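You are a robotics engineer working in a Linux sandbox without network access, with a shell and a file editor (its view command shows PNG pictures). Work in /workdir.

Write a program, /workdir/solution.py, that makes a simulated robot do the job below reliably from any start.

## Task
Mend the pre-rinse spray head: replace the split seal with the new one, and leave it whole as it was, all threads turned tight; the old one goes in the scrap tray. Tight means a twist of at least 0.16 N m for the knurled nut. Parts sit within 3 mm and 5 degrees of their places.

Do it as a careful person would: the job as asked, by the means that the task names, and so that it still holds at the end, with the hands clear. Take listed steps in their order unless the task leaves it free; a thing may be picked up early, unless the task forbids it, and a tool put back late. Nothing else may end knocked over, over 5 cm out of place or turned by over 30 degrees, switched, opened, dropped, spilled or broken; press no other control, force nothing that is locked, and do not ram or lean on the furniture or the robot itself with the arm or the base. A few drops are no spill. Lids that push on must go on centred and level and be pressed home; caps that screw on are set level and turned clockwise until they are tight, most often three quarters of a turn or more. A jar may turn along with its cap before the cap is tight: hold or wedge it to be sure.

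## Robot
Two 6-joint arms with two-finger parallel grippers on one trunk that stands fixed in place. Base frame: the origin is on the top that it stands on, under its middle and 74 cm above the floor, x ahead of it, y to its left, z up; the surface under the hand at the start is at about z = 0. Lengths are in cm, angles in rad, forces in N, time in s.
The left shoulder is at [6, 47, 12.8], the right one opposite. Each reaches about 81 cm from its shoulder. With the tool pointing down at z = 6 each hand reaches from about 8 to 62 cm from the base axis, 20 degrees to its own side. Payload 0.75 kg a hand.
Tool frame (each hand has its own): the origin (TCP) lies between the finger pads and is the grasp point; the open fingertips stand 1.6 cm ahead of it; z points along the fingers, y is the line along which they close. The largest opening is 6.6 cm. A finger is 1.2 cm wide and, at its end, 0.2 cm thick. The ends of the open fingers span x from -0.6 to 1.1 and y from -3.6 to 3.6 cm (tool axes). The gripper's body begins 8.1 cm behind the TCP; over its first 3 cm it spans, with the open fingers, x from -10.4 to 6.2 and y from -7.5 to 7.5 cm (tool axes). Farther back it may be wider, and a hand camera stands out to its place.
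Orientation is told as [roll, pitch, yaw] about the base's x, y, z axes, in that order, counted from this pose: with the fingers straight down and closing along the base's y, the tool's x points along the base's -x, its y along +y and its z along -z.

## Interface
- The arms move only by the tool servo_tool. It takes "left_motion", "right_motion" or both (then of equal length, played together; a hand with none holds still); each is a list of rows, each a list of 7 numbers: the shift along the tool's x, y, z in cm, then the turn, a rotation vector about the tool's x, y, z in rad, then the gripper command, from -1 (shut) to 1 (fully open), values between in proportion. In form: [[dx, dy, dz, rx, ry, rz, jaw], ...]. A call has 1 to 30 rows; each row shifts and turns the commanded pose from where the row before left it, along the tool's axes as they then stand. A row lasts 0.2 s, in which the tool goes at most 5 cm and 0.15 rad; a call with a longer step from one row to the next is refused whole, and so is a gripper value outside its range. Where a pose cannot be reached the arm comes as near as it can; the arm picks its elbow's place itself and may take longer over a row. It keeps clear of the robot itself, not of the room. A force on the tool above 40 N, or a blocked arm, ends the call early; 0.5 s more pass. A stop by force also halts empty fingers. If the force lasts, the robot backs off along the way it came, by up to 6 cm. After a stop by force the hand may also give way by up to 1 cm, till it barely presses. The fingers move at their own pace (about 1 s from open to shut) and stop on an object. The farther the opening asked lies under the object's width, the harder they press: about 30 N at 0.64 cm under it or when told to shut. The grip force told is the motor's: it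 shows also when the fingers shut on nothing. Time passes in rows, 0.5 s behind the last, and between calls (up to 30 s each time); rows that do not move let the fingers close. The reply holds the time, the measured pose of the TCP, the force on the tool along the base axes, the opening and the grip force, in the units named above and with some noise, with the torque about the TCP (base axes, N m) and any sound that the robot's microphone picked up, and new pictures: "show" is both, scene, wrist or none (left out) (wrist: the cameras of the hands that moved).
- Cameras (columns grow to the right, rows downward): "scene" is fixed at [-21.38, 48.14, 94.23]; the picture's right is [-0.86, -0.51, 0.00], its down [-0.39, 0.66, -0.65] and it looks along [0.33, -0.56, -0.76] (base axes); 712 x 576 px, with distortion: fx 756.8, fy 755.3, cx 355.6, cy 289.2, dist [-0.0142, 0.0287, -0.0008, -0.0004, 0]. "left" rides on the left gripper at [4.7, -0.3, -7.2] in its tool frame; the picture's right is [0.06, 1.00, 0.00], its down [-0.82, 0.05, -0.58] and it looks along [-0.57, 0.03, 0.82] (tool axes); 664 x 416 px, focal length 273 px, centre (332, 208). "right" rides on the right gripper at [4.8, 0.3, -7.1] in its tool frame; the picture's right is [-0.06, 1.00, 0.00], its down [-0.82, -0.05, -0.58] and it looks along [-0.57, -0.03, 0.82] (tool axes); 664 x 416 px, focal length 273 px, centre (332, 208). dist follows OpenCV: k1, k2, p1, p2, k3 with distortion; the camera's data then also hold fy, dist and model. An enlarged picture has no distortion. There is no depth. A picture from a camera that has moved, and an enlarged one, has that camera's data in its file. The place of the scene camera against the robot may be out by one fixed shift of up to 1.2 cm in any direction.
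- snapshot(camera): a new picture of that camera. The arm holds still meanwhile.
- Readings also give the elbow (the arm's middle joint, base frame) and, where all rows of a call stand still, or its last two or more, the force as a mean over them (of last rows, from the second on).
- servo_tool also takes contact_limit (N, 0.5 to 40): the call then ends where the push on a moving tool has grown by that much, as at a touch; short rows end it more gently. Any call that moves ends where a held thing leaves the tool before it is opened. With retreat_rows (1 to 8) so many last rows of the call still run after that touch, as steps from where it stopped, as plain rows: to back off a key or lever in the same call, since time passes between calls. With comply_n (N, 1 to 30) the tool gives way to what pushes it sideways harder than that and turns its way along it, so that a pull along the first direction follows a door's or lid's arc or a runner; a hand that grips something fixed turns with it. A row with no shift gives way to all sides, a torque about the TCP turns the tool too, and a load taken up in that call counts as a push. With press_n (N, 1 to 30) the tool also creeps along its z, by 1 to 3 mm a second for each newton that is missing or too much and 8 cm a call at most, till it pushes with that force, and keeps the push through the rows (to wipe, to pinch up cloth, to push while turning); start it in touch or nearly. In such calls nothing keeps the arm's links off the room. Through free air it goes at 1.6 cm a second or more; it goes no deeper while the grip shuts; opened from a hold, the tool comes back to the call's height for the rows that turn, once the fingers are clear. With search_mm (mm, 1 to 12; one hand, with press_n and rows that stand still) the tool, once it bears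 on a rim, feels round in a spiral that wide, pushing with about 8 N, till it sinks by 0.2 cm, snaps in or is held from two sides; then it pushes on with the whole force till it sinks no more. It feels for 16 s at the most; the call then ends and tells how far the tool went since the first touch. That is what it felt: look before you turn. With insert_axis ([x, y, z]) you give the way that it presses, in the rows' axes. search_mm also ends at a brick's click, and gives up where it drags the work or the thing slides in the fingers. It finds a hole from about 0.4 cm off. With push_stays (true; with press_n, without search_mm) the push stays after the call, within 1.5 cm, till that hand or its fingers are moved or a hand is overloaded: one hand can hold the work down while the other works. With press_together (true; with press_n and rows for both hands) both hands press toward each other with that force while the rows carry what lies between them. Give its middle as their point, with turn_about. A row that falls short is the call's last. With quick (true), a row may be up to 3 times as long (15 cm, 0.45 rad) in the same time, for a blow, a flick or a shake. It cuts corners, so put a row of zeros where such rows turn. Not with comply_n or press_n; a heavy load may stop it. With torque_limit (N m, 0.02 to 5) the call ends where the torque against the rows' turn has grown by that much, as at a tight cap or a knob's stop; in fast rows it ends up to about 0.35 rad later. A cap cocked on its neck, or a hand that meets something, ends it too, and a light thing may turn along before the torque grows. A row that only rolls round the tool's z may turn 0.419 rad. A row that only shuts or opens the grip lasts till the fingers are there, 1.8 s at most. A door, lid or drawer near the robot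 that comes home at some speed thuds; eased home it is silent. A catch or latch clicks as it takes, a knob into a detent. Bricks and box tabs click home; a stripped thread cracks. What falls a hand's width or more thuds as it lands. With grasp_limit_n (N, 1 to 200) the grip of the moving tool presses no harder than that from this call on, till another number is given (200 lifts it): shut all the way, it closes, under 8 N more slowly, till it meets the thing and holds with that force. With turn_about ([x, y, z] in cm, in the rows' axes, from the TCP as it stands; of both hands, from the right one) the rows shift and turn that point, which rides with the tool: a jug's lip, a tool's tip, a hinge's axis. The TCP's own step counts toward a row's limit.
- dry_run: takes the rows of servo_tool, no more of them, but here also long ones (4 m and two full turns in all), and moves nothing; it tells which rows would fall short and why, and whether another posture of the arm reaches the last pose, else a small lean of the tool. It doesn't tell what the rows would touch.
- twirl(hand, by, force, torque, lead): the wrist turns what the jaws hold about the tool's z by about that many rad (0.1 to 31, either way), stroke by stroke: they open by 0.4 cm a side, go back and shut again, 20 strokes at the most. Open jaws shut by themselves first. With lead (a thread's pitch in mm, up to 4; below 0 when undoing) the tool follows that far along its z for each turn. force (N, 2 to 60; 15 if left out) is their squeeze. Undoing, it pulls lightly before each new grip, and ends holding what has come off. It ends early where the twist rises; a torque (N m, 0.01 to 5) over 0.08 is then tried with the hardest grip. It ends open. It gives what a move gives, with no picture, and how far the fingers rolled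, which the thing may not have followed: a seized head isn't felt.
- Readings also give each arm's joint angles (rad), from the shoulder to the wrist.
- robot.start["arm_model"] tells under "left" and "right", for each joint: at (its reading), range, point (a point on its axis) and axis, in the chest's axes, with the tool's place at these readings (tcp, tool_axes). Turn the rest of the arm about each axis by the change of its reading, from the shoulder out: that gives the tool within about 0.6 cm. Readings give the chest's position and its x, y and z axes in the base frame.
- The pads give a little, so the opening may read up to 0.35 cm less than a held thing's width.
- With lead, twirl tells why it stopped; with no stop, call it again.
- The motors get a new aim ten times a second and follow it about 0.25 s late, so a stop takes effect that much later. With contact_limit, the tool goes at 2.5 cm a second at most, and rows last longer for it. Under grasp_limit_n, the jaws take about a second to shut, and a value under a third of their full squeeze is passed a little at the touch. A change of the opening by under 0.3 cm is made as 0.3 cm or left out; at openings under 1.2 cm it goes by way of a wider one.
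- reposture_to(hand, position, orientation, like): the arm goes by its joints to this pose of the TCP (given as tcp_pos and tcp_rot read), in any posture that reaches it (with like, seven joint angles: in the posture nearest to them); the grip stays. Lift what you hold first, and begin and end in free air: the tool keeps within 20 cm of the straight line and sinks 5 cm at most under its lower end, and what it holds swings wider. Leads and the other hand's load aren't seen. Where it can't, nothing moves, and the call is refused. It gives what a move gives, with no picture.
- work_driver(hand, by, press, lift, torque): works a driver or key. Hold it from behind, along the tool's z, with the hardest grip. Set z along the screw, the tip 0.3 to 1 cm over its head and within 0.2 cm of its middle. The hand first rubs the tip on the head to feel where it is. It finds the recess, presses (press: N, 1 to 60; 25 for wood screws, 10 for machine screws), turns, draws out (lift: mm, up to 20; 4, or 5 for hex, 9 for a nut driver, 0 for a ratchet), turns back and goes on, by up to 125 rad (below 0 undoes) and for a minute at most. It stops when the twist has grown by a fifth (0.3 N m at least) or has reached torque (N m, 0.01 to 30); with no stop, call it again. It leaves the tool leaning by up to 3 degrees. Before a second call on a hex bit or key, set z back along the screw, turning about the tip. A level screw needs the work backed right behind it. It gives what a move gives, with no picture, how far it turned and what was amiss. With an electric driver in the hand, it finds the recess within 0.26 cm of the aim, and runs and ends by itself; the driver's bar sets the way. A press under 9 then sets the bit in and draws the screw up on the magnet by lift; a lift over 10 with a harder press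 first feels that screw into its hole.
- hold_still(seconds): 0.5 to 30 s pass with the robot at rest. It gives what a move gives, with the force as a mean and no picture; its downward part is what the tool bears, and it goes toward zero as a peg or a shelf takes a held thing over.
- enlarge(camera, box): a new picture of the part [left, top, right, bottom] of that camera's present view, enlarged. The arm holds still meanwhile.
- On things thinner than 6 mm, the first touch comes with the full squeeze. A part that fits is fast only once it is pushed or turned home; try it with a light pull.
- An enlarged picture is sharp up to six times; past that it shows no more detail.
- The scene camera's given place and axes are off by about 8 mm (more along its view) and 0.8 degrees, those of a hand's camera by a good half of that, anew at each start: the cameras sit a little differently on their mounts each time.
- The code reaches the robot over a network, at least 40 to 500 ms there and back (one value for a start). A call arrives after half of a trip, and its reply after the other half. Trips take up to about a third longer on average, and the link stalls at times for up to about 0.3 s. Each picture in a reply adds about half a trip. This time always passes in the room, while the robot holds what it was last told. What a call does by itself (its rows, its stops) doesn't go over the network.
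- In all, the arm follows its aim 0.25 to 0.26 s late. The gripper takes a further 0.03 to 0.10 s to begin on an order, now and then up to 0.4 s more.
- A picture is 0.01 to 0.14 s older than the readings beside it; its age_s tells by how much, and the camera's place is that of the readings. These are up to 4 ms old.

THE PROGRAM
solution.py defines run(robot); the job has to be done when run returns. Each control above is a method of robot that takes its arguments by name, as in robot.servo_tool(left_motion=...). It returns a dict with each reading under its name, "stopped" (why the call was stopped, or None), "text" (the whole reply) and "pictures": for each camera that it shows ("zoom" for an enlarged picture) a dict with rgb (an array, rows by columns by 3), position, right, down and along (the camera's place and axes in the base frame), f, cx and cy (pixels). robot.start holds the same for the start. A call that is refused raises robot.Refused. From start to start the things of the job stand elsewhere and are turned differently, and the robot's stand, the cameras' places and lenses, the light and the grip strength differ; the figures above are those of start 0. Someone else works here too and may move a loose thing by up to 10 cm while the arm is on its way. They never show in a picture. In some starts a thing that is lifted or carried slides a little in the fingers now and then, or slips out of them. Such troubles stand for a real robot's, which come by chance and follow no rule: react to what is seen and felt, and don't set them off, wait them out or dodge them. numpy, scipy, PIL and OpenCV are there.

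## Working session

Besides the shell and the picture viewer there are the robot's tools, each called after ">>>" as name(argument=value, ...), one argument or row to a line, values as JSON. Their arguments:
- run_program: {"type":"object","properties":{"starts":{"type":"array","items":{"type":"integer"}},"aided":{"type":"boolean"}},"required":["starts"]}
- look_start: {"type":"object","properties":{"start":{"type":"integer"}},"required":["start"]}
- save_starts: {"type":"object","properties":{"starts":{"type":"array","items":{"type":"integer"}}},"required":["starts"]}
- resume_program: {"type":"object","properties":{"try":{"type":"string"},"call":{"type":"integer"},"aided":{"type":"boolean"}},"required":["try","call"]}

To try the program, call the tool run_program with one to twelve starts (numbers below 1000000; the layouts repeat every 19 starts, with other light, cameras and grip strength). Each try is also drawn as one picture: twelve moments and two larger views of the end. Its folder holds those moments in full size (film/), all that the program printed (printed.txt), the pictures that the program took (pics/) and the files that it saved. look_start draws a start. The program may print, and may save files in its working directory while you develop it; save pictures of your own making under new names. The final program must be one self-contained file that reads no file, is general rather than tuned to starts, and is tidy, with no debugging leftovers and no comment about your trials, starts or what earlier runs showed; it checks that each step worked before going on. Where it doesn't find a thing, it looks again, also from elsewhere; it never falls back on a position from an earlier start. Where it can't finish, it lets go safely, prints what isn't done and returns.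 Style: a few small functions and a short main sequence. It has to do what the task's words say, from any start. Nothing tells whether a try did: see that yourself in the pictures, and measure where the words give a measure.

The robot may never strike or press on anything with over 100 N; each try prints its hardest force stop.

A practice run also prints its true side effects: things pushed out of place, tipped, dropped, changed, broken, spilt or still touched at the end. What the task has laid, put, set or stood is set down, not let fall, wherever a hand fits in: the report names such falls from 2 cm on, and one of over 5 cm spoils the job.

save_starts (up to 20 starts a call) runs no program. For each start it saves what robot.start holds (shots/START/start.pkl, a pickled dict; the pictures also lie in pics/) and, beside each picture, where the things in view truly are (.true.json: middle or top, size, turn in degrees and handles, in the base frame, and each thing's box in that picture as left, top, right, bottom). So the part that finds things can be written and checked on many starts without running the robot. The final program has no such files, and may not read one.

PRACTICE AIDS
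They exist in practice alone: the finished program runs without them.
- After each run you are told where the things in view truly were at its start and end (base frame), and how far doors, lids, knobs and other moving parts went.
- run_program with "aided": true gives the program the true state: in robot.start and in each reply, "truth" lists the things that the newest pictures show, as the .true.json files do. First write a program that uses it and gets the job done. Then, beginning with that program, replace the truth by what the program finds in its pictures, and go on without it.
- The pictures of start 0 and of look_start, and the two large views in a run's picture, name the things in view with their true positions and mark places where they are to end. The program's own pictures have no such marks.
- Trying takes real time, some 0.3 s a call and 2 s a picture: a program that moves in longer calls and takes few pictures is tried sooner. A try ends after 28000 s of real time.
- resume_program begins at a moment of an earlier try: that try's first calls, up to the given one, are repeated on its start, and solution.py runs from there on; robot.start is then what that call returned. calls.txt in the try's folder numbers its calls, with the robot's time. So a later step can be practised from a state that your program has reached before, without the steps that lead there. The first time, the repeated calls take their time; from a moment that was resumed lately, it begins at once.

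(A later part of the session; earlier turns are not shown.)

```bash
cd /workdir && echo == 87; grep -m1 -n "STOP" -B12 -A16 runs/048_start87/log.txt | cut -c1-150; tail -12 runs/048_start87/log.txt | cut -c1-150; echo == 93; grep -m1 -n "STOP" -B10 -A8 runs/048_start93/log.txt | cut -c1-150
```

```text
== 87
76-   sight split seal True 0.94 [ 9.6  26.02 -0.36] tilt 0.1 0.0 z 16.2  true [7.8, 26.0, 0.9] tilt 0
77-   sight scrap tray True 1.0 [ 9.48 25.96 -0.13] tilt 0.6 75.0 z 16.3  true [7.9, 25.9, 1.3] tilt 0
78-  find right new seal [323 504s]
79-   sight new seal True 1.0 [ 25.54 -19.96  -0.34] tilt 0.1 0.0 z 16.3  true [23.6, -19.6, 0.5] tilt 0
80-  pick right new seal [326 510s]
81-   sight new seal True 1.0 [ 25.39 -19.76  -0.23] tilt 0.2 0.0 z 5.6  true [23.6, -19.6, 0.5] tilt 0
82-   sight new seal True 1.0 [ 25.34 -19.71  -0.25] tilt 0.3 0.0 z 2.7  true [23.6, -19.6, 0.5] tilt 0
83-   creep False [-0.07 -0.21 -0.02] F [-6.9, -9.4, 3.1]
84-   shut 1.72 33.2
85-  fit_on right new seal [342 532s]
86-   held new seal 0.98 [0.32 0.   1.75] [ 1.21 -0.08] w 1.72 bel [14.68 -2.49 14.87]  true [12.5, -2.7, 14.8] tilt 2
87-   held new seal 0.96 [ 0.35 -0.    1.7 ] [ 1.01 -0.14] w 1.72 bel [14.61 -2.73 11.89]  true [12.5, -2.9, 11.9] tilt 1
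88:   STOP
89-     [352 546s] right 1 rows [-0.11 -0.39  1.61  0.04  0.   -0.  ] jaw -1.00 -> [12.8, -2.38, 10.18] F [0.2, 2.6, 22.7] w 1.76 
90-     [353 547s] right 1 rows [ 0.04 -0.3  -1.44 -0.03 -0.   -0.  ] jaw -1.00 -> [12.78, -2.28, 9.64] F [1.8, 31.8, 12.2] w 1.56 
91-     [354 548s] right 1 rows [-0.02 -0.24 -1.    0.01 -0.   -0.  ] jaw -1.00 -> [12.78, -2.29, 9.64] F [-0.5, 20.7, -13.9] w 1.56 
92-     [355 549s] right 1 rows [-0.01 -0.42 -0.81  0.02 -0.   -0.  ] jaw -1.00 -> [12.77, -2.28, 9.7] F [-0.6, 26.9, -27.1] w 1.56 
93-     [356 550s] right 1 rows [-0.   -0.6  -0.56 -0.   -0.    0.  ] jaw -1.00 -> [12.79, -2.25, 9.76] F [-1.3, -3.9, -1.9] w 1.56 stopped in row 1 (
94-Again, since stopped in row 1 (right hand): the force on the tool passed its limit at 50 N (the readings are from after the stop); the commanded po
95-  fit_on right new seal [357 552s]
96-   STOP
97-     [353 547s] right 1 rows [ 0.04 -0.3  -1.44 -0.03 -0.   -0.  ] jaw -1.00 -> [12.78, -2.28, 9.64] F [1.8, 31.8, 12.2] w 1.56 
98-     [354 548s] right 1 rows [-0.02 -0.24 -1.    0.01 -0.   -0.  ] jaw -1.00 -> [12.78, -2.29, 9.64] F [-0.5, 20.7, -13.9] w 1.56 
99-     [355 549s] right 1 rows [-0.01 -0.42 -0.81  0.02 -0.   -0.  ] jaw -1.00 -> [12.77, -2.28, 9.7] F [-0.6, 26.9, -27.1] w 1.56 
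100-     [356 550s] right 1 rows [-0.   -0.6  -0.56 -0.   -0.    0.  ] jaw -1.00 -> [12.79, -2.25, 9.76] F [-1.3, -3.9, -1.9] w 1.56 stopped in row 1 
101-     [358 554s] right 3 rows [ 0.35 -0.34 -6.41  0.   -0.02 -0.01] jaw -1.00 -> [12.77, -2.25, 9.85] F [0.4, 0.8, 1.8] w 1.6 stopped in row 3 (rig
102-Again, since stopped in row 3 (right hand): the force on the tool passed its limit at 46 N (the readings are from after the stop); the commanded p
103-  fit_on right new seal [359 555s]
104-   STOP
  fit_on right new seal [377 586s]
   STOP
     [370 574s] right 2 rows [ 0.28 -0.61 -5.88 -0.05 -0.01 -0.01] jaw -1.00 -> [12.76, -2.22, 10.3] F [0.4, 1.1, 3.4] w 1.6 stopped in row 2 (right h
     [372 577s] right 2 rows [ 0.26 -0.61 -5.84 -0.05 -0.01 -0.02] jaw -1.00 -> [12.76, -2.22, 10.41] F [-1.3, -4.3, -1.1] w 1.6 stopped in row 2 (rig
     [374 580s] right 2 rows [ 0.15 -0.62 -5.73 -0.05 -0.01 -0.01] jaw -1.00 -> [12.76, -2.2, 10.49] F [-0.7, -6.1, -1.6] w 1.6 stopped in row 2 (righ
     [376 584s] right 2 rows [ 0.11 -0.65 -5.65 -0.06 -0.   -0.01] jaw -1.00 -> [12.75, -2.21, 11.16] F [0.9, 6.6, 12.4] w 1.64 stopped in row 2 (righ
     [378 587s] right 2 rows [ 0.09 -0.62 -4.98 -0.06 -0.01 -0.01] jaw -1.00 -> [12.75, -2.24, 11.18] F [-0.6, -7.1, -3.1] w 1.6 stopped in row 2 (rig
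Again, since stopped in row 2 (right hand): the force on the tool passed its limit at 40 N (the readings are from after the stop); the commanded pose 
Stopped, since the same step went amiss again and again. Not done: fit the new seal, fit the spray face, fit the bumper ring, fit and tighten the nut,
  lay_down right new seal [379 589s]
   place [ 23.7 -11.8   0. ] 0
Again, since the new seal slipped out of the fingers.
== 93
91-  find left new seal [388 508s]
92-   sight new seal True 1.0 [24.51 -1.32 -0.27] tilt 0.1 0.0 z 15.9  true [24.4, -2.4, 0.5] tilt 0
93-  pick left new seal [392 515s]
94-   sight new seal True 1.0 [24.42 -1.38 -0.13] tilt 0.3 0.0 z 5.8  true [24.4, -2.4, 0.5] tilt 0
95-   sight new seal True 1.0 [24.35 -1.37 -0.11] tilt 0.6 0.0 z 2.8  true [24.4, -2.4, 0.5] tilt 0
96-   creep False [-0.05  0.19  0.04] F [-7.0, 16.2, -0.3]
97-   shut 1.7 32.3
98-  fit_on left new seal [403 529s]
99-   held new seal 0.96 [ 0.35 -0.    1.81] [-0.05  0.01] w 1.7 bel [12.64  8.13 15.03]  true [12.7, 7.0, 15.0] tilt 1
100-   held new seal 0.92 [ 0.37 -0.    1.77] [-0.18  0.08] w 1.7 bel [12.48  8.04 11.3 ]  true [12.6, 6.9, 11.2] tilt 1
101:   STOP
102-     [411 537s] left 1 rows [-0.09  0.29  1.83 -0.03  0.   -0.01] jaw -1.00 -> [13.06, 6.93, 10.55] F [-1.3, 0.4, 24.4] w 1.54 
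103-     [412 538s] left 1 rows [ 0.09  0.36 -1.06  0.02 -0.    0.  ] jaw -1.00 -> [13.1, 6.94, 10.47] F [2.4, -18.1, 16.3] w 1.61 
104-     [413 539s] left 1 rows [ 0.08  0.19  0.06 -0.03  0.    0.  ] jaw -1.00 -> [13.11, 6.96, 10.46] F [1.6, -9.9, 4.6] w 1.56 
105-     [414 540s] left 1 rows [ 0.09  0.35  0.21 -0.03  0.    0.  ] jaw -1.00 -> [13.11, 6.94, 10.45] F [1.7, -14.9, 3.2] w 1.56 
106-     [415 541s] left 1 rows [ 0.17  0.56 -0.96  0.02 -0.    0.  ] jaw -1.00 -> [13.1, 6.94, 10.46] F [-1.0, 2.6, -1.8] w 1.56 stopped in row 1 (le
107-Again, since stopped in row 1 (left hand): the force on the tool passed its limit at 40 N (the readings are from after the stop); the commanded po
108-  fit_on left new seal [416 542s]
109-Again, since the new seal slipped out of the fingers.
```

```bash
cd /workdir; ls; cp -r src src_048; wc -l src/*; cat src/a_geometry.py src/b_pictures.py
```

```text
dev
pics
runs
shots
solution.py
src
src_036
src_041
start0
  327 src/a_geometry.py
  152 src/b_pictures.py
  225 src/c_arm.py
  433 src/d_bench.py
  116 src/z_debug.py
 1253 total
"""Mend the pre-rinse spray head: strip it, swap the seal and build it up again.

Lengths are in cm and angles in rad. Poses are 4 x 4 matrices in the base frame.
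"""
import re
from contextlib import suppress

import cv2
import numpy as np
from numpy.linalg import inv, norm
from scipy.ndimage import map_coordinates
from scipy.spatial.transform import Rotation

UP = np.array([0.0, 0.0, 1.0])
DOWN = np.diag([-1.0, 1.0, -1.0])
TIP = 1.6                # fingertips ahead of the TCP
PAD = 0.3                # middle of a fingertip along the tool's x
FOREHAND = 20.2          # wrist to TCP
LIMB = 30.3              # upper arm and forearm
REACH = 58.8             # shoulder to wrist, with some bend left in the elbow
TRAVEL = 16.0            # TCP height at which a held part clears the spray head
SLACK = np.array([0.0017, 0.013, 0.003, 0, 0, 0])    # half the dead band of each joint
PLAY = np.array([0.05, 0.02, 0.02, 0.05, 0.05, 0.05, 1, 1, 0.3])    # how far each joint and the base may be misread
MIDDLE = np.array([22.0, 0.0, 0.0])                  # of the bench within reach
WIDE = (30, 24, 16, 10, 6, 4, 3, 3)                  # pixels searched in the rounds of a fit from a rough guess
CELL = 0.1                                           # grid of the first guesses
BLUR = 0.15                                          # pixels by which all edges may seem to lie out or in
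STUD_TOP = 10.2
LEAN = 0.68              # of the hand at the most, to right a part that has tumbled
ASKEW = 0.22             # tilt in the fingers beyond which a part is laid down and taken anew
STROKE = 2.6             # turn of the wrist in one stroke
TWIST = 0.24             # N m on the nut, over and above the wrist's own friction


class Retry(Exception):
    """A step went amiss and can be begun afresh."""


class GiveUp(Exception):
    """The job can't be finished."""


# ---------------------------------------------------------------- geometry
def frame(position=(0, 0, 0), axes=np.eye(3)):
    pose = np.eye(4)
    pose[:3, :3], pose[:3, 3] = axes, position
    return pose


def turn(vector):
    return Rotation.from_rotvec(vector).as_matrix()


def level(place, z, yaw=0.0):
    return frame((place[0], place[1], z), turn(UP * yaw))


def heading(pose):
    return np.arctan2(-pose[0, 1], pose[1, 1])


def apply(pose, points):
    return np.asarray(points) @ pose[:3, :3].T + pose[:3, 3]


def tilt_of(pose):
    return np.arccos(np.clip(pose[2, 2], -1, 1))


def slant(held):
    """The lean that the hand needs to have a part upright, from the part's pose in the tool frame."""
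    return np.arctan2(held[0, 2], -held[2, 2])


def gap(start, end):
    """The shift and the turn, in base axes, that lead from one pose to another."""
    return np.r_[end[:3, 3] - start[:3, 3], Rotation.from_matrix(end[:3, :3] @ start[:3, :3].T).as_rotvec()]


def shifted(pose, step):
    step = np.r_[step, 0, 0, 0]
    return frame(pose[:3, 3] + step[:3], turn(step[3:6]) @ pose[:3, :3])


def apart(one, other):
    return norm(one[:2, 3] - other[:2, 3])


def square(middle, half, cell):
    steps = np.arange(-half, half + cell / 2, cell)
    return np.stack(np.meshgrid(steps, steps, 0), axis=-1)[:, :, 0] + middle


def hover(place, z=TRAVEL, yaw=0.0, lean=0.0):
    return level(place, z, yaw) @ frame(axes=DOWN @ turn([0, lean, 0]))


def backed(tool, height):
    """The tool drawn back along its own axis to this height."""
    return tool @ frame((0, 0, (height - tool[2, 3]) / tool[2, 2]))


# ---------------------------------------------------------------- shapes
# An edge is a row of nine numbers: a point, the tangent there and the way out of the thing.
def line(start, end, outward, count):
    start, end = np.array(start, float), np.array(end, float)
    return np.hstack([np.linspace(start, end, count), np.tile(end - start, (count, 1)), np.tile(outward, (count, 1))])


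def circle(radius, z, count=48):
    angle = np.arange(count) * 2 * np.pi / count
    radial = np.c_[np.cos(angle), np.sin(angle), 0 * angle]
    return np.hstack([radial * radius + UP * z, np.cross(UP, radial), radial])


def hole(radius, z, count):
    return circle(radius, z, count) * np.repeat([1, 1, -1], 3)


def barrel(eye, radius, low, high, count=48, sides=0):
    """The silhouette of a cylinder round the z axis."""
    rim = circle(radius, 0, count)
    facing = rim[:, 6:] @ eye > radius
    rim[:, 2] = np.where(facing == (eye[2] > (low + high) / 2), low, high)
    edges, distance = [rim], norm(eye[:2])
    for sign in (-1, 1) if sides and distance > radius else ():
        angle = np.arctan2(eye[1], eye[0]) + sign * np.arccos(radius / distance)
        radial = np.array([np.cos(angle), np.sin(angle), 0])
        edges.append(line(radial * radius + UP * low, radial * radius + UP * high, radial, sides + 2)[1:-1])
    return np.vstack(edges)


def slab(eye, half_x, half_y, low, high, corner):
    """The silhouette of a flat box, short of its corners."""
    edges = []
    for normal in np.array([(1, 0, 0), (-1, 0, 0), (0, 1, 0), (0, -1, 0)]):
        half, length = (half_x, half_y - corner) if normal[0] else (half_y, half_x - corner)
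        middle = normal * half + UP * (low if eye @ normal > half else high)
        along = np.cross(UP, normal) * length
        edges.append(line(middle - along, middle + along, normal, int(4 * length)))
    return np.vstack(edges)


def beside(eye, edges, radius, low, high):
    """The edges whose line of sight misses a cylinder round the z axis."""
    rays = edges[:, :3] + np.linspace(-0.3, 1, 130)[:, None, None] * (eye - edges[:, :3])
    return edges[~((norm(rays[..., :2], axis=2) < radius) & (rays[..., 2] > low) & (rays[..., 2] < high)).any(axis=0)]


def placed(pose, edges):
    return (edges.reshape(-1, 3, 3) @ pose[:3, :3].T).reshape(-1, 9) + np.r_[pose[:3, 3], np.zeros(6)]


def finger_outline(width):
    near, far = np.array([0.792, width / 2, TIP]), np.array([-0.173, width / 2, TIP])
    inner, outer = np.array([-0.353, 0.1, -1]), np.array([0.208, 0.417, -1])
    back = near + [0, 0.2, 0]
    one = np.vstack([line(far + [0.15, 0, 0], near - [0.15, 0, 0], (0, -1, 0), 8),
                     line(far + 0.2 * inner, far + 3 * inner, (-1, -1, 0), 14),
                     line(back + 0.2 * outer, back + 2.2 * outer, (1, 0, 0), 12)])
    return [("dark", np.vstack([one, one * np.tile([1, -1, 1], 3)]))]


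def patch(back, x_from, x_to, y_from, y_to, cell=1.2):
    """Points of the tool frame on a cross-section this far behind the fingertips."""
    xs, ys = (np.linspace(a, b, 2 + int((b - a) / cell)) for a, b in ((x_from, x_to), (y_from, y_to)))
    return np.array([(x, y, TIP - back) for x in xs for y in ys])


def finger_points(width):
    cuts = ((0, -0.2, 0.8, 0.2), (1, -0.55, 1, 0.65), (2, -0.9, 1.25, 1.05), (3, -1.25, 1.45, 1.5),
            (4, -1.7, 1.7, 1.9), (5, -2.2, 2.1, 2.3), (6, -3, 2.6, 2.7), (7, -3.7, 3.2, 2.8))
    return np.vstack([patch(back, a, b, width / 2 + back / 10, width / 2 + thick) for back, a, b, thick in cuts])


def hand_points(width):
    half = np.vstack([finger_points(width), patch(8.5, -3.7, 3.7, 0, 7.6), patch(8.3, 4, 6.2, 0, 1.6),
                      patch(10, -10.4, -3.7, 0, 2.5), patch(15, -5, 5, 0, 5, 2.5), patch(21, -5, 5, 0, 5, 2.5)])
    return np.vstack([half, half * [1, -1, 1]])


def crowding(points, blocks, margin):
    """How far sets of points come within a margin of blocks (pose, half length, half width, rounding, height)."""
    total = 0.0
    for pose, half_x, half_y, rounding, height in blocks:
        local = apply(inv(pose), points)
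        past = np.abs(local[..., :2]) - (half_x, half_y)
        aside = norm(np.maximum(past, 0), axis=-1) + np.minimum(past.max(axis=-1), 0) - rounding
        least = np.maximum(aside, local[..., 2] - height).min(axis=-1)
        total = total + np.maximum(margin - least, 0) ** 2 / margin + 5 * (least < 0)
    return total


# ---------------------------------------------------------------- things
class Part:
    """A round part, with its origin in the middle of its underside."""
    stances = [np.eye(4)]    # the turns of it that look different when it stands upright
    tumbles = ()             # tilts and headings at which it can also come to rest
    soft = False
    plain = 0.6              # share of its outline that has to show
    reaches = (5, 4, 3, 2, 2)    # pixels searched in the rounds of a fit
    play = 0.0               # how far above its seat it may stand on the stud
    waist = 0.5              # share of its height at which the fingers bear

    def __init__(self, name, colour, radius, bore, height, seat, entry, grip):
        self.name, self.colour, self.radius, self.bore, self.height = name, colour, radius, bore, height
        self.seat, self.entry = seat, entry    # height of the underside when fitted, and where the fit begins
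        self.grip = grip                       # height of the fingertips on it
        self.opening = min(2 * radius + 1.6, 6.6)
        self.least = 0.7 * radius if self.soft else 2 * radius - 0.5    # narrowest opening that can hold it
        self.pose, self.squash, self.moved, self.fallen = None, 1.0, False, False
        self.misses, self.tries = [], []       # its poses where it wasn't seen; its and the tool's in approaches that failed
        self.rests = self.stances + [self.resting(level((0, 0), 0, yaw) @ frame(axes=turn([0, tilt, 0])), np.zeros(3))
                                     for tilt, yaw in self.tumbles]

    def hull(self):
        return np.vstack([circle(self.radius, z, 16)[:, :3] for z in (0, self.height)]) * (1, self.squash, 1)

    def resting(self, pose, place):
        """The pose, shifted so that the part lies on a place."""
        hull = apply(pose, self.hull())
        return shifted(pose, place - np.r_[hull[:, :2].mean(axis=0), hull[:, 2].min()])

    def middle(self):
        return apply(self.pose, UP * self.waist * self.height)

    def foot(self):
        return np.r_[self.middle()[:2], apply(self.pose, self.hull())[:, 2].min()]

    def top(self):
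        return apply(self.pose, self.hull())[:, 2].max()

    def grasp(self, yaw, lean=0.0):
        """The tool's pose that has the fingertips on both sides of the part."""
        z = max(self.middle()[2] + self.grip - self.waist * self.height, self.foot()[2] + 0.33)
        return hover(self.middle(), z, yaw, lean) @ frame((0.6 * np.sin(lean) - PAD, 0, -TIP))

    def mouth(self, eye):
        """The near rim of the bore, at the end that faces the eye."""
        rim = hole(self.bore, self.height * (eye[2] > self.height / 2), 16 + 8 * int(2 * self.bore))
        return rim[(rim[:, 6:] @ eye <= 0) & (abs(eye[2]) > 0.5 * norm(eye))]

    def blocks(self):
        return [(level(self.middle(), 0), 0, 0, self.radius, self.top())]


class Seal(Part):
    """A rubber ring; it is flattened along its y while the fingers hold it."""
    soft = True
    flank = 0.2              # its foot doesn't stand out from its shadow

    def outline(self, eye):
        edges = np.vstack([barrel(eye, self.radius, self.flank, self.height, sides=int(2 * self.height) - 1), self.mouth(eye)])
        return [(self.colour, edges * np.tile([1, self.squash, 1], 3))]


class Bumper(Seal):
    flank = 0.0
    tumbles = [(np.pi / 2, yaw) for yaw in np.arange(8) * np.pi / 8]


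class Nut(Part):
    """A knurled drum on a narrower collar. Seen end on, the drum's flank only mirrors what is near."""
    tumbles = [(np.pi, 0)] + [(tilt, yaw) for tilt in (1.15, np.pi / 2) for yaw in np.arange(16) * np.pi / 8]
    play, waist, collar = 0.7, 0.72, 0.9

    def outline(self, eye):
        low, high, sides = self.collar, self.height, 5
        if abs(eye[2]) > 1.2 * norm(eye[:2]):
            low, high, sides = (high, high, 0) if eye[2] > 0 else (low, low, 0)
        drum = beside(eye, barrel(eye, self.radius, low, high, 48, sides), self.collar, 0, self.collar)
        collar = beside(eye, barrel(eye, self.collar, 0, self.collar, 32, sides), self.radius, self.collar - 0.1, self.height)
        upturned = [("any", circle(self.collar, 0))] * bool(-eye[2] > norm(eye[:2]))
        return [(self.colour, np.vstack([drum, collar, self.mouth(eye)]))] + upturned


class Face(Part):
    """The chrome disc mirrors whatever is near. It is known by its spray holes, from afar by its bore and rim."""
    stances = [level((0, 0), 0, yaw) for yaw in np.arange(12) * np.pi / 36]

    def outline(self, eye):
        if norm(eye) > 18:
            return [(self.colour, circle(self.bore - 0.05, self.height, 16)), ("any", circle(self.radius, self.height, 32))]
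        holes = np.vstack([circle(1.70, self.height, 18), circle(1.35, self.height, 12)]) * np.repeat([1, 0, 0], 3)
        return [(self.colour, (holes[:, None] + circle(0.1, 0, 4)).reshape(-1, 9))]


class Tray:
    name, colour, height, floor, plain, reaches = "scrap tray", "orange", 2.5, 0.4, 0.7, WIDE
    stances = rests = [level((0, 0), 0, yaw) for yaw in np.arange(-8, 8) * np.pi / 16]
    pose, misses, tries = None, [], []

    def outline(self, eye):
        return [(self.colour, slab(eye, 6.5, 5.0, 1.2, self.height, 1.2))]

    def foot(self):
        return self.pose[:3, 3]

    def blocks(self):
        ends = [(self.pose @ frame((x, 0, 0)), 0, 4.7, 0.3, self.height) for x in (-6.2, 6.2)]
        sides = [(self.pose @ frame((0, y, 0)), 6.2, 0, 0.3, self.height) for y in (-4.7, 4.7)]
        return [(self.pose, 6.5, 5.0, 0, self.floor)] + ends + sides


class Head:
    """The spray head in its vice: origin on the bench under the stud, handle along x."""
    name, colour, height = "spray head", "dark", 0.638
    handle = frame((0, 0, 2.638), turn([0, np.pi / 2, 0]))
    stances = [np.eye(4)]
    pose, misses = None, []

    def outline(self, eye):
        plate = slab(eye, 4.5, 7.0, 0, self.height, 0.4)
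        plate = plate[(plate[:, 0] < 0) | (np.abs(plate[:, 1]) > 2.2)]
        bolts = [hole(0.53, 1.07, 12) + np.r_[x, y, np.zeros(7)] for x in (-3.2, 3.2) for y in (-5.8, 5.8)]
        grip = placed(self.handle, barrel(apply(inv(self.handle), eye), 1.385, 5.21, 14.84, 16, 16))
        return [(colour, beside(eye, edges, 3.1, 5.5, 9.6))
                for colour, edges in (("dark", np.vstack([plate, *bolts])), ("blue", grip[np.abs(grip[:, 7]) > 0.5]))]

    def blocks(self):
        """The plate, the jaws, the body, the stud, the handle, its lever, and in steps what leans on the wall beyond it."""
        along = self.pose @ frame((8.5, 0, 0))
        beyond = [(self.pose @ frame((x + 15, 0, 0)), 15, 60, 0, height) for x, height in ((22, 4), (26, 12), (31, 27))]
        return [(self.pose, 4.5, 7, 0, 0.8), (self.pose, 2.2, 3.1, 0, 5), (self.pose, 0, 0, 2.9, 9.4),
                (self.pose, 0, 0, 0.5, STUD_TOP), (along, 6.5, 0, 1.4, 4), (along, 6.5, 0, 0.6, 7.2)] + beyond


# ---------------------------------------------------------------- pictures
def outward(points, along, out):
    """Unit normals of a flat outline, given a step along it and a step out of it from each point."""
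    normal = (along - points)[:, ::-1] * [1, -1]
    return normal * np.sign(((out - points) * normal).sum(axis=1, keepdims=True)) / (norm(normal, axis=1, keepdims=True) + 1e-12)


class Picture:
    def __init__(self, data):
        self.rgb = cv2.GaussianBlur(data["rgb"].astype(np.float32), (0, 0), 0.7)
        red, green, blue = cv2.split(self.rgb)
        warmth = np.log((red + 8) ** 2 / (green + 8) / (blue + 8))
        self.maps = {"dark": -np.log(self.rgb.max(axis=2) + 8), "blue": (blue - red) / 110,
                     "brass": (green - blue) / 100, "red": (red - green) / 160, "orange": (red - blue) / 250,
                     "umber": -np.abs(warmth - np.median(warmth) - 0.45)}
        self.maps["any"] = self.maps["dark"]    # for edges that may be darker on either side
        self.focal = np.array([data["f"], data.get("fy", data["f"])])
        self.centre = np.array([data["cx"], data["cy"]]) - 0.5
        axes = Rotation.from_matrix(np.c_[data["right"], data["down"], data["along"]]).as_matrix()
        self.pose = frame(data["position"], axes)
        self.free = np.zeros(red.shape, np.uint8)
        self.free[4:-4, 4:-4] = 1

    def project(self, points):
        local = apply(inv(self.pose), points)
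        return local[..., :2] / np.maximum(local[..., 2:], 0.1) * self.focal + self.centre

    @staticmethod
    def read(layer, pixels, order=1):
        return map_coordinates(layer, [pixels[..., 1], pixels[..., 0]], order=order, mode="nearest")

    def blank(self, points, margin=3):
        """Leave the hull of these points out of all later searches."""
        hull = cv2.convexHull(np.clip(self.project(points), -5000, 5000).astype(np.int32))
        cv2.fillConvexPoly(self.free, hull, 0)
        cv2.polylines(self.free, [hull], True, 0, 2 * margin)

    def bare(self, points, around):
        """Which points show plain bench, judged by the bench around a place."""
        usual, seen = (np.log(np.stack([self.read(layer, pixels) for layer in cv2.split(self.rgb)], axis=-1) + 8)
                       for pixels in (self.project(square(around, 20, 1)), self.project(points)))
        inside = self.read(self.free, self.project(square(around, 20, 1)), 0) > 0
        change = seen - np.median(usual[inside], axis=0)
        return (np.ptp(change, axis=-1) < 0.2) & (np.abs(change.mean(axis=-1)) < 0.4)

    def trace(self, pose, edges):
        """Pixels and outward unit normals of a shape's edges."""
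        pixels, along, out = (self.project(apply(pose, edges[:, :3] + step))
                              for step in (0, 0.002 * edges[:, 3:6], 0.01 * edges[:, 6:]))
        return pixels, outward(pixels, along, out)

    def find_edges(self, colour, pixels, normal, reach):
        """How far along each normal the colour ends, and whether it plainly does."""
        steps = np.arange(-reach - 1, reach + 1.1, 0.5)
        scan = pixels[:, None] + steps[:, None] * normal[:, None]
        across = normal[:, None, ::-1] * [1, -1]
        profile = np.mean([self.read(self.maps[colour], scan + side * across) for side in (-1.5, 0, 1.5)], axis=0)
        drop, steps = profile[:, :-4] - profile[:, 4:], steps[2:-2]
        drop = np.abs(drop) if colour == "any" else drop * (colour in ("dark", "umber") or profile[:, :-4] > 0)
        drop *= self.read(self.free, scan[:, 2:-2], 0)
        best = np.argmax(drop * np.exp(-0.5 * (steps / reach) ** 2), axis=1).clip(1, len(steps) - 2)
        before, peak, after = (drop[np.arange(len(best)), best + k] for k in (-1, 0, 1))
        fine = np.clip(0.25 * (before - after) / np.minimum(before - 2 * peak + after, -1e-6), -0.5, 0.5)
        return steps[best] + fine, peak > 0.06

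    def fit(self, outline, guess, spread, reaches=(10, 6, 4, 3, 3)):
        """Lay an outline on the picture; spread tells how far (xy, z, tilt, yaw) may be off the guess.

        Gives the pose and the share of the outline that was found there.
        """
        pose, weight = guess, np.repeat([*spread, BLUR], [2, 1, 2, 1, 1]) ** -2.0
        for reach in reaches:
            sets = [(colour, edges, *self.trace(pose, edges))
                    for colour, edges in outline(apply(inv(pose), self.pose[:3, 3])) if len(edges)]
            edges, pixels, normal = (np.vstack([each[k] for each in sets]) for k in (1, 2, 3))
            offset, plain = map(np.concatenate, zip(*(self.find_edges(c, p, n, reach) for c, _, p, n in sets)))
            visible = self.read(self.free, pixels, 0) > 0
            slope = np.array([((self.project(apply(shifted(pose, step), edges[:, :3])) - pixels) * normal).sum(axis=1)
                              for step in 1e-4 * np.eye(6)]).T / 1e-4
            slope = np.c_[slope, np.ones(len(slope))]
            step, prior = np.zeros(7), np.r_[gap(pose, guess), 0]
            for scale in np.geomspace(reach, max(0.4, reach / 8), 6):
                trust = (plain & visible) / (1 + ((offset - slope @ step) / scale) ** 2) / max(0.7, scale) ** 2
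                step = np.linalg.solve(slope.T @ (trust[:, None] * slope) + np.diag(weight),
                                       slope.T @ (trust * offset) + weight * prior)
            pose = shifted(pose, step)
        found = plain & visible & (np.abs(offset - slope @ step) < 1.2)
        return pose, found.sum() / max(visible.sum(), 0.4 * len(found))

    def guesses(self, thing, around, half, stances=None, count=4):
        """The likeliest poses, with scores, of a thing that stands on the plane of a pose, within a square."""
        grid = square(UP * thing.height, half + 8, CELL)
        pixels = self.project(apply(around, grid))
        sharp, soft = (cv2.GaussianBlur(self.read(self.maps[thing.colour], pixels), (0, 0), size) for size in (1, 4))
        rise_y, rise_x = np.gradient(sharp - soft)    # without the soft edges of shadows
        weight = self.read(self.free, pixels, 0) / (np.hypot(rise_x, rise_y) + 0.03)
        found = []
        for stance in stances or thing.stances:
            stencil = self.stencil(thing, around, stance)
            score = -sum(cv2.filter2D(rise * weight, -1, stencil[..., k].copy(), borderType=cv2.BORDER_CONSTANT)
                         for k, rise in enumerate((rise_x, rise_y)))
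            score[np.abs(grid[..., :2]).max(axis=2) > half] = 0
            for _ in range(count):
                best = np.unravel_index(score.argmax(), score.shape)
                found.append((score[best], around @ level(grid[best], 0) @ stance))
                cv2.circle(score, (int(best[1]), int(best[0])), int(min(1.5, half / 2) / CELL), 0, -1)
        return sorted((each for each in found if each[0] > 0), key=lambda each: -each[0])

    def stencil(self, thing, around, stance):
        """The thing's outline as it falls on the plane of its top: a kernel of outward directions."""
        eye = apply(inv(around), self.pose[:3, 3])
        edges = placed(stance, thing.outline(apply(inv(stance), eye))[0][1])
        flat, along, out = ((point - eye) * (eye[2] - thing.height) / (eye[2] - point[:, 2:]) + eye
                            for point in (edges[:, :3], edges[:, :3] + 0.002 * edges[:, 3:6], edges[:, :3] + 0.01 * edges[:, 6:]))
        cells = np.round(flat[:, :2] / CELL).astype(int)
        size = np.abs(cells).max()
        kernel = np.zeros((2 * size + 1, 2 * size + 1, 2))
        np.add.at(kernel, (cells[:, 1] + size, cells[:, 0] + size), outward(flat[:, :2], along[:, :2], out[:, :2]))
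        return kernel / len(edges)

    def choose(self, thing, guesses, spread):
        """Fit the best few guesses of each kind and place; gives the pose that shows most plainly, or None.

        For each guess, spread tells how far its height and tilt may be off.
        """
        tried, fits = [], []
        for score, guess in guesses:
            if len(tried) < 14 and sum(apart(guess, other) < 2.5 and abs(guess[2, 2] - other[2, 2]) < 0.3 for other in tried) < 3:
                tried.append(guess)
                pose, match = self.fit(thing.outline, guess, (0.5, *spread(guess), 0.2), thing.reaches)
                size = sum(len(edges) for _, edges in thing.outline(apply(inv(pose), self.pose[:3, 3])))
                fits += [(score * size * match ** 4 / np.exp(2 * (pose - guess)[2, 3] ** 2), pose)] * bool(match > thing.plain)
        return max(fits, key=lambda each: each[0], default=(0, None))[1]

    def find(self, thing, around, half, rise, tilt):
        """The pose of a thing that stands near a pose, or None."""
        return self.choose(thing, self.guesses(thing, around, half), lambda guess: (rise, tilt))

    def find_head(self, head, ring, middle, half):
        """The pose of the whole spray head, known by its bumper ring with the blue handle beside it, or None."""
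        best, pose = 0.08, None
        for score, guess in self.guesses(ring, level(middle, ring.seat), half, count=6):
            for yaw in np.arange(-np.pi, np.pi, 0.05):
                trial = level(guess[:3, 3], 0, yaw)
                blue = np.clip([self.read(self.maps["blue"], self.project(apply(trial, [(x, y, 3) for x in range(7, 15)])))
                                for y in (-1, -0.5, 0.5, 1, -3, 3)], 0, 1)
                merit = score * (blue[:4].mean() - blue[4:].mean())
                if merit > best:
                    best, pose = merit, trial
        return None if pose is None else level(pose[:3, 3], 0, heading(self.fit(head.outline, pose, (1, 0.1, 0.005, 0.06))[0]))
```

```bash
cd /workdir; cat src/c_arm.py
```

```text
# ---------------------------------------------------------------- arms
class Arm:
    """One arm. Its true pose follows from the reading and from joint offsets that are measured in pictures."""

    def __init__(self, robot, side, sounds):
        self.robot, self.side, self.sounds = robot, side, sounds
        self.model = robot.start["arm_model"][side]
        self.shoulder = np.add(robot.start["chest position"], self.model["point"][1])
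        self.rest = hover(self.shoulder + (22, 0, 0), 28)
        self.offsets, self.slack = np.zeros(9), np.zeros(6)
        self.jaw, self.load, self.held = 1.0, None, None
        self.note(robot.start)
        self.aim = self.read
        self.mount = inv(self.read) @ Picture(robot.start["pictures"][side]).pose

    @property
    def pose(self):
        return shifted(self.read, self.slope @ self.offsets)

    def note(self, reply):
        self.reply, self.width = reply, reply[self.side + "_grip_width"]
        axes = Rotation.from_euler("xyz", reply[self.side + "_tcp_rot"]).as_matrix() @ DOWN
        self.read = frame(reply[self.side + "_tcp_pos"], axes)
        self.slope = np.c_[self.jacobian(), np.eye(6, 3)]
        self.sounds += re.findall("snap|pop", str(reply.get("heard")))

    def stretch(self, pose):
        return norm(apply(pose, (0, 0, -FOREHAND)) - self.shoulder)

    def toward(self, pose):
        """The pose, drawn in toward the shoulder as far as it is out of reach."""
        inward = (self.shoulder - pose[:3, 3]) * (1, 1, 0)
        while self.stretch(pose) > REACH:
            pose = shifted(pose, inward / 200)
        return pose

    def reaches(self, pose, spare=0.0):
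        """Whether the elbow and the three joints of the wrist all stay well within their ranges."""
        x, y, z = apply(pose, (0, 0, -FOREHAND)) - self.shoulder
        stretch = norm([x, y, z])
        if stretch > REACH - spare or np.hypot(x, y) < 16:
            return False
        pitch = np.pi / 2 - np.arctan2(z, np.hypot(x, y)) + np.arccos(stretch / (2 * LIMB))
        wrist = turn([0, -pitch, 0]) @ turn(-UP * np.arctan2(y, x)) @ pose[:3, :3]
        return 0.3 < np.arccos(wrist[2, 2]) < 2.05 and wrist[0, 2] > 0 and abs(np.arctan2(wrist[2, 1], -wrist[2, 0])) < 2.8

    def jacobian(self):
        link, joints = np.eye(4), []
        for axis, point, rest, angle in zip(self.model["axis"], self.model["point"], self.model["at"],
                                            self.reply[self.side + "_joint angles"]):
            if any(axis):
                joints.append((link[:3, :3] @ axis, apply(link, point)))
                link = link @ frame(point, turn(np.multiply(axis, angle - rest))) @ frame(np.negative(point))
        tcp = apply(link, self.model["tcp"])
        return np.array([np.r_[np.cross(axis, tcp - point), axis] for axis, point in joints]).T

    def servo(self, rows, **options):
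        """Play rows, and keep track of what the fingers hold."""
        self.note(self.robot.servo_tool(**{self.side + "_motion": np.array(rows, float).tolist()}, **options))
        stopped = self.reply["stopped"]
        if stopped or norm(gap(self.aim, self.read)[3:]) > 0.12:    # a move that falls short leaves the command there too
            self.aim = self.read
        if stopped and self.load:
            self.note(self.robot.hold_still(seconds=1))
        if self.load:
            self.load.pose = self.pose @ self.held
            if self.width < self.load.least:
                lost, self.load = self.load, None
                lost.fallen = True
                raise Retry(f"the {lost.name} slipped out of the fingers")
        if stopped and not options.keys() & {"torque_limit", "press_n"} and "left the tool" not in stopped:
            raise Retry(stopped)

    def send(self, step=(0, 0, 0, 0, 0, 0), pace=3.0, **options):
        """Shift and turn the commanded pose by a step given in base axes."""
        step, before, rows = np.array(step, float), self.read, []
        count = int(np.ceil(max(norm(step[:3]) / pace, norm(step[3:]) / 0.12, 1e-6)))
        for row in range(count):
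            axes = self.aim[:3, :3].T
            rows.append([*(axes @ step[:3] / count), *(axes @ step[3:] / count), self.jaw])
            self.aim = shifted(self.aim, step / count)
            if len(rows) == 30 or row == count - 1:
                self.servo(rows, **options)
                rows = []
        asked, moved = np.linalg.solve(self.slope[:, :6], np.c_[step, gap(before, self.read)]).T
        self.slack = np.clip(self.slack + asked - moved, -SLACK, SLACK)
        self.slack = np.where((np.abs(moved) > 0.003) & (asked * moved > 0), np.sign(moved) * SLACK, self.slack)

    def move(self, target, wrist=True, **options):
        """One move toward a true pose, with the dead band of each joint taken up."""
        jacobian, wanted = self.slope[:, :6], gap(self.pose, target)
        joints = np.linalg.solve(jacobian, wanted)
        if not wrist:
            joints = np.r_[np.linalg.solve(jacobian[:3, :3], wanted[:3]), 0, 0, 0]
        effect = np.abs(joints) * norm(jacobian[:3], axis=0)
        take_up = (np.sign(joints) * SLACK - self.slack) * np.clip(effect / [0.03, 0.1, 0.03, 1, 1, 1] - 1, 0, 1)
        self.send((wanted if wrist else jacobian @ joints) + jacobian @ take_up, **options)

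    def settle(self, target, within=0.06, height=0.2, lean=0.02, tries=10):
        """Trim the pose till it is on the target; the sticky wrist joints are left out of the last trims."""
        for _ in range(tries):
            miss = np.abs(gap(self.pose, target))
            if norm(miss[:2]) < within and miss[2] < height and miss[3:].max() < lean:
                return
            self.move(target, wrist=miss[3:].max() > lean or miss[:3].max() > 0.8)

    def rise(self, height=TRAVEL):
        if self.jaw == -1 and not self.load:    # the fingers may have shut on something fixed
            self.open_to(self.width + 1.6)
        if self.pose[2, 3] < height - 0.7:
            self.move(shifted(self.pose, UP * (height - self.pose[2, 3])), pace=2)

    def travel(self, target):
        """Go up, across and down to a pose."""
        miss = gap(self.pose, target)
        if norm(miss[:2]) > 1.5 or norm(miss[3:]) > 0.2:
            self.rise()
            if norm(miss[3:]) > 2:    # the shorter way round may lead past the wrist's stop
                self.move(hover(self.pose[:3, 3], self.pose[2, 3]))
            self.move(shifted(target, UP * max(TRAVEL - target[2, 3], 0)))
        self.settle(target, 0.4, 0.5, 0.04, 3)

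    def park(self):
        if not self.load:
            self.open_to(6.6)
        self.rise(20)
        self.travel(self.rest)

    def creep(self, target, beyond=0.0, step=0.25):
        """Step down or up to the target, or that far beyond it, unless something holds the hand; tells if it did."""
        if apart(self.pose, target) > 1:
            raise Retry("the hand can't get to its place")
        way, lag, moving = np.sign(target[2, 3] - self.pose[2, 3]), 0.0, False
        while (left := way * (target[2, 3] - self.pose[2, 3]) + beyond) > 0.08:
            asked, before = min(step, max(left, 0.15)), self.pose[2, 3]
            self.move(shifted(target, UP * (before + way * asked - target[2, 3])), wrist=False)
            moved = way * (self.pose[2, 3] - before)
            moving |= moved > 0.1
            lag = 0.0 if moved > 0.5 * asked else lag + asked - moved
            push = self.reply[self.side + "_force"][2]
            if lag > (2.4 * step if moving and self.load else 1.7) or (push < -22 if way > 0 else push > 14):
                self.send([0, 0, -way * max(lag, 0.6), 0, 0, 0])
                return True
        return False

    def press(self, force, **options):
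        self.servo([[0, 0, 0, 0, 0, 0, self.jaw]] * 8, press_n=force, **options)
        self.aim = self.read

    def roll(self, angle, pace=0.3, **options):
        """Turn the tool about its own axis, clockwise from above if positive; tells how far it got."""
        count, before = int(np.ceil(abs(angle) / pace)), self.read
        self.aim = self.aim @ frame(axes=turn(UP * angle))
        self.servo([[0, 0, 0, 0, 0, angle / count, self.jaw]] * count, **options)
        return gap(before, self.read)[3:] @ before[:3, 2]

    def twist(self):
        return -self.read[:3, 2] @ self.reply[self.side + "_wrist_torque"]

    def open_to(self, width):
        self.load = None
        jaw = float(np.clip(width / 3.3 - 1, -1, 1))
        if jaw != self.jaw:
            self.jaw = jaw
            self.servo([[0, 0, 0, 0, 0, 0, jaw]] * 2)

    def shut_on(self, part, least):
        self.open_to(0)
        if not least < (width := self.width) < 2 * part.radius + 0.3:
            self.open_to(part.opening)
            raise Retry(f"the fingers shut to {width:.1f} cm, not on the {part.name}")

    def look(self, fingers=False):
        """A picture of the hand's camera at its true pose, by default without the fingers and what they hold."""
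        self.send(show="wrist")
        picture = Picture(self.reply["pictures"][self.side])
        picture.pose = self.pose @ self.mount
        for side in () if fingers else (-1, 1):
            finger = finger_points(self.width) * (1, side, 1)
            picture.blank(apply(self.pose, finger[finger[:, 2] > -5]))
        if self.load:
            self.measure_load(picture)
        return picture

    def calibrate(self):
        """Find how the camera sits on the hand from the fingers in its picture."""
        picture = self.look(fingers=True)
        picture.pose = self.mount
        tool, match = picture.fit(lambda eye: finger_outline(self.width), np.eye(4), (0.5, 0.5, 0.004, 0.008), WIDE)
        if match > 0.7:
            self.mount = inv(tool) @ self.mount
        return match > 0.7

    def correct(self, change):
        """Take it that the tool truly stands at change @ pose, and share the difference out among the joints."""
        miss = gap(self.read, change @ self.pose) - self.slope @ self.offsets
        self.offsets = self.offsets + PLAY * (np.linalg.pinv(self.slope * PLAY) @ miss)

    def take(self, part, fitted):
        """Shut the fingers, which square the part up between them. Rubber keeps its shape while it is fitted."""
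        self.shut_on(part, 2 * part.radius - 0.5 if fitted else part.least)
        middle = apply(inv(self.pose), part.middle()) * (1, 0, 1)
        axes = turn([0, -slant(inv(self.pose) @ part.pose), 0]) @ DOWN
        self.held = frame(middle, axes) @ frame(-UP * part.waist * part.height)
        self.load, part.moved, part.misses, part.tries = part, True, [], []

    def laying_at(self, place, yaw):
        """The tool's pose that has the held part lie on a place, as upright as the hand's lean allows."""
        tool = hover(place, 0, yaw, np.clip(slant(self.held), -LEAN, LEAN))
        return self.load.resting(tool @ self.held, place) @ inv(self.held)

    def carrying_to(self, place):
        """The tool's pose that has the held part at a level place, with the hand facing the same way."""
        return place @ level((0, 0), 0, heading(frame(axes=DOWN) @ self.held)) @ inv(self.held)

    def measure_load(self, picture):
        """See how the part sits in the fingers, and leave it out of the picture."""
        self.load.squash = min(self.width / (2 * self.load.radius) + 0.015, 1) if self.load.soft else 1
        seen = picture.find(self.load, self.pose @ self.held, 0.8, 0.3, 0.08) if abs(slant(self.held)) < LEAN else None
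        if seen is not None:
            self.held = inv(self.pose) @ seen
        picture.blank(apply(self.pose @ self.held, self.load.hull()), 4)
        self.load.squash = 1
```

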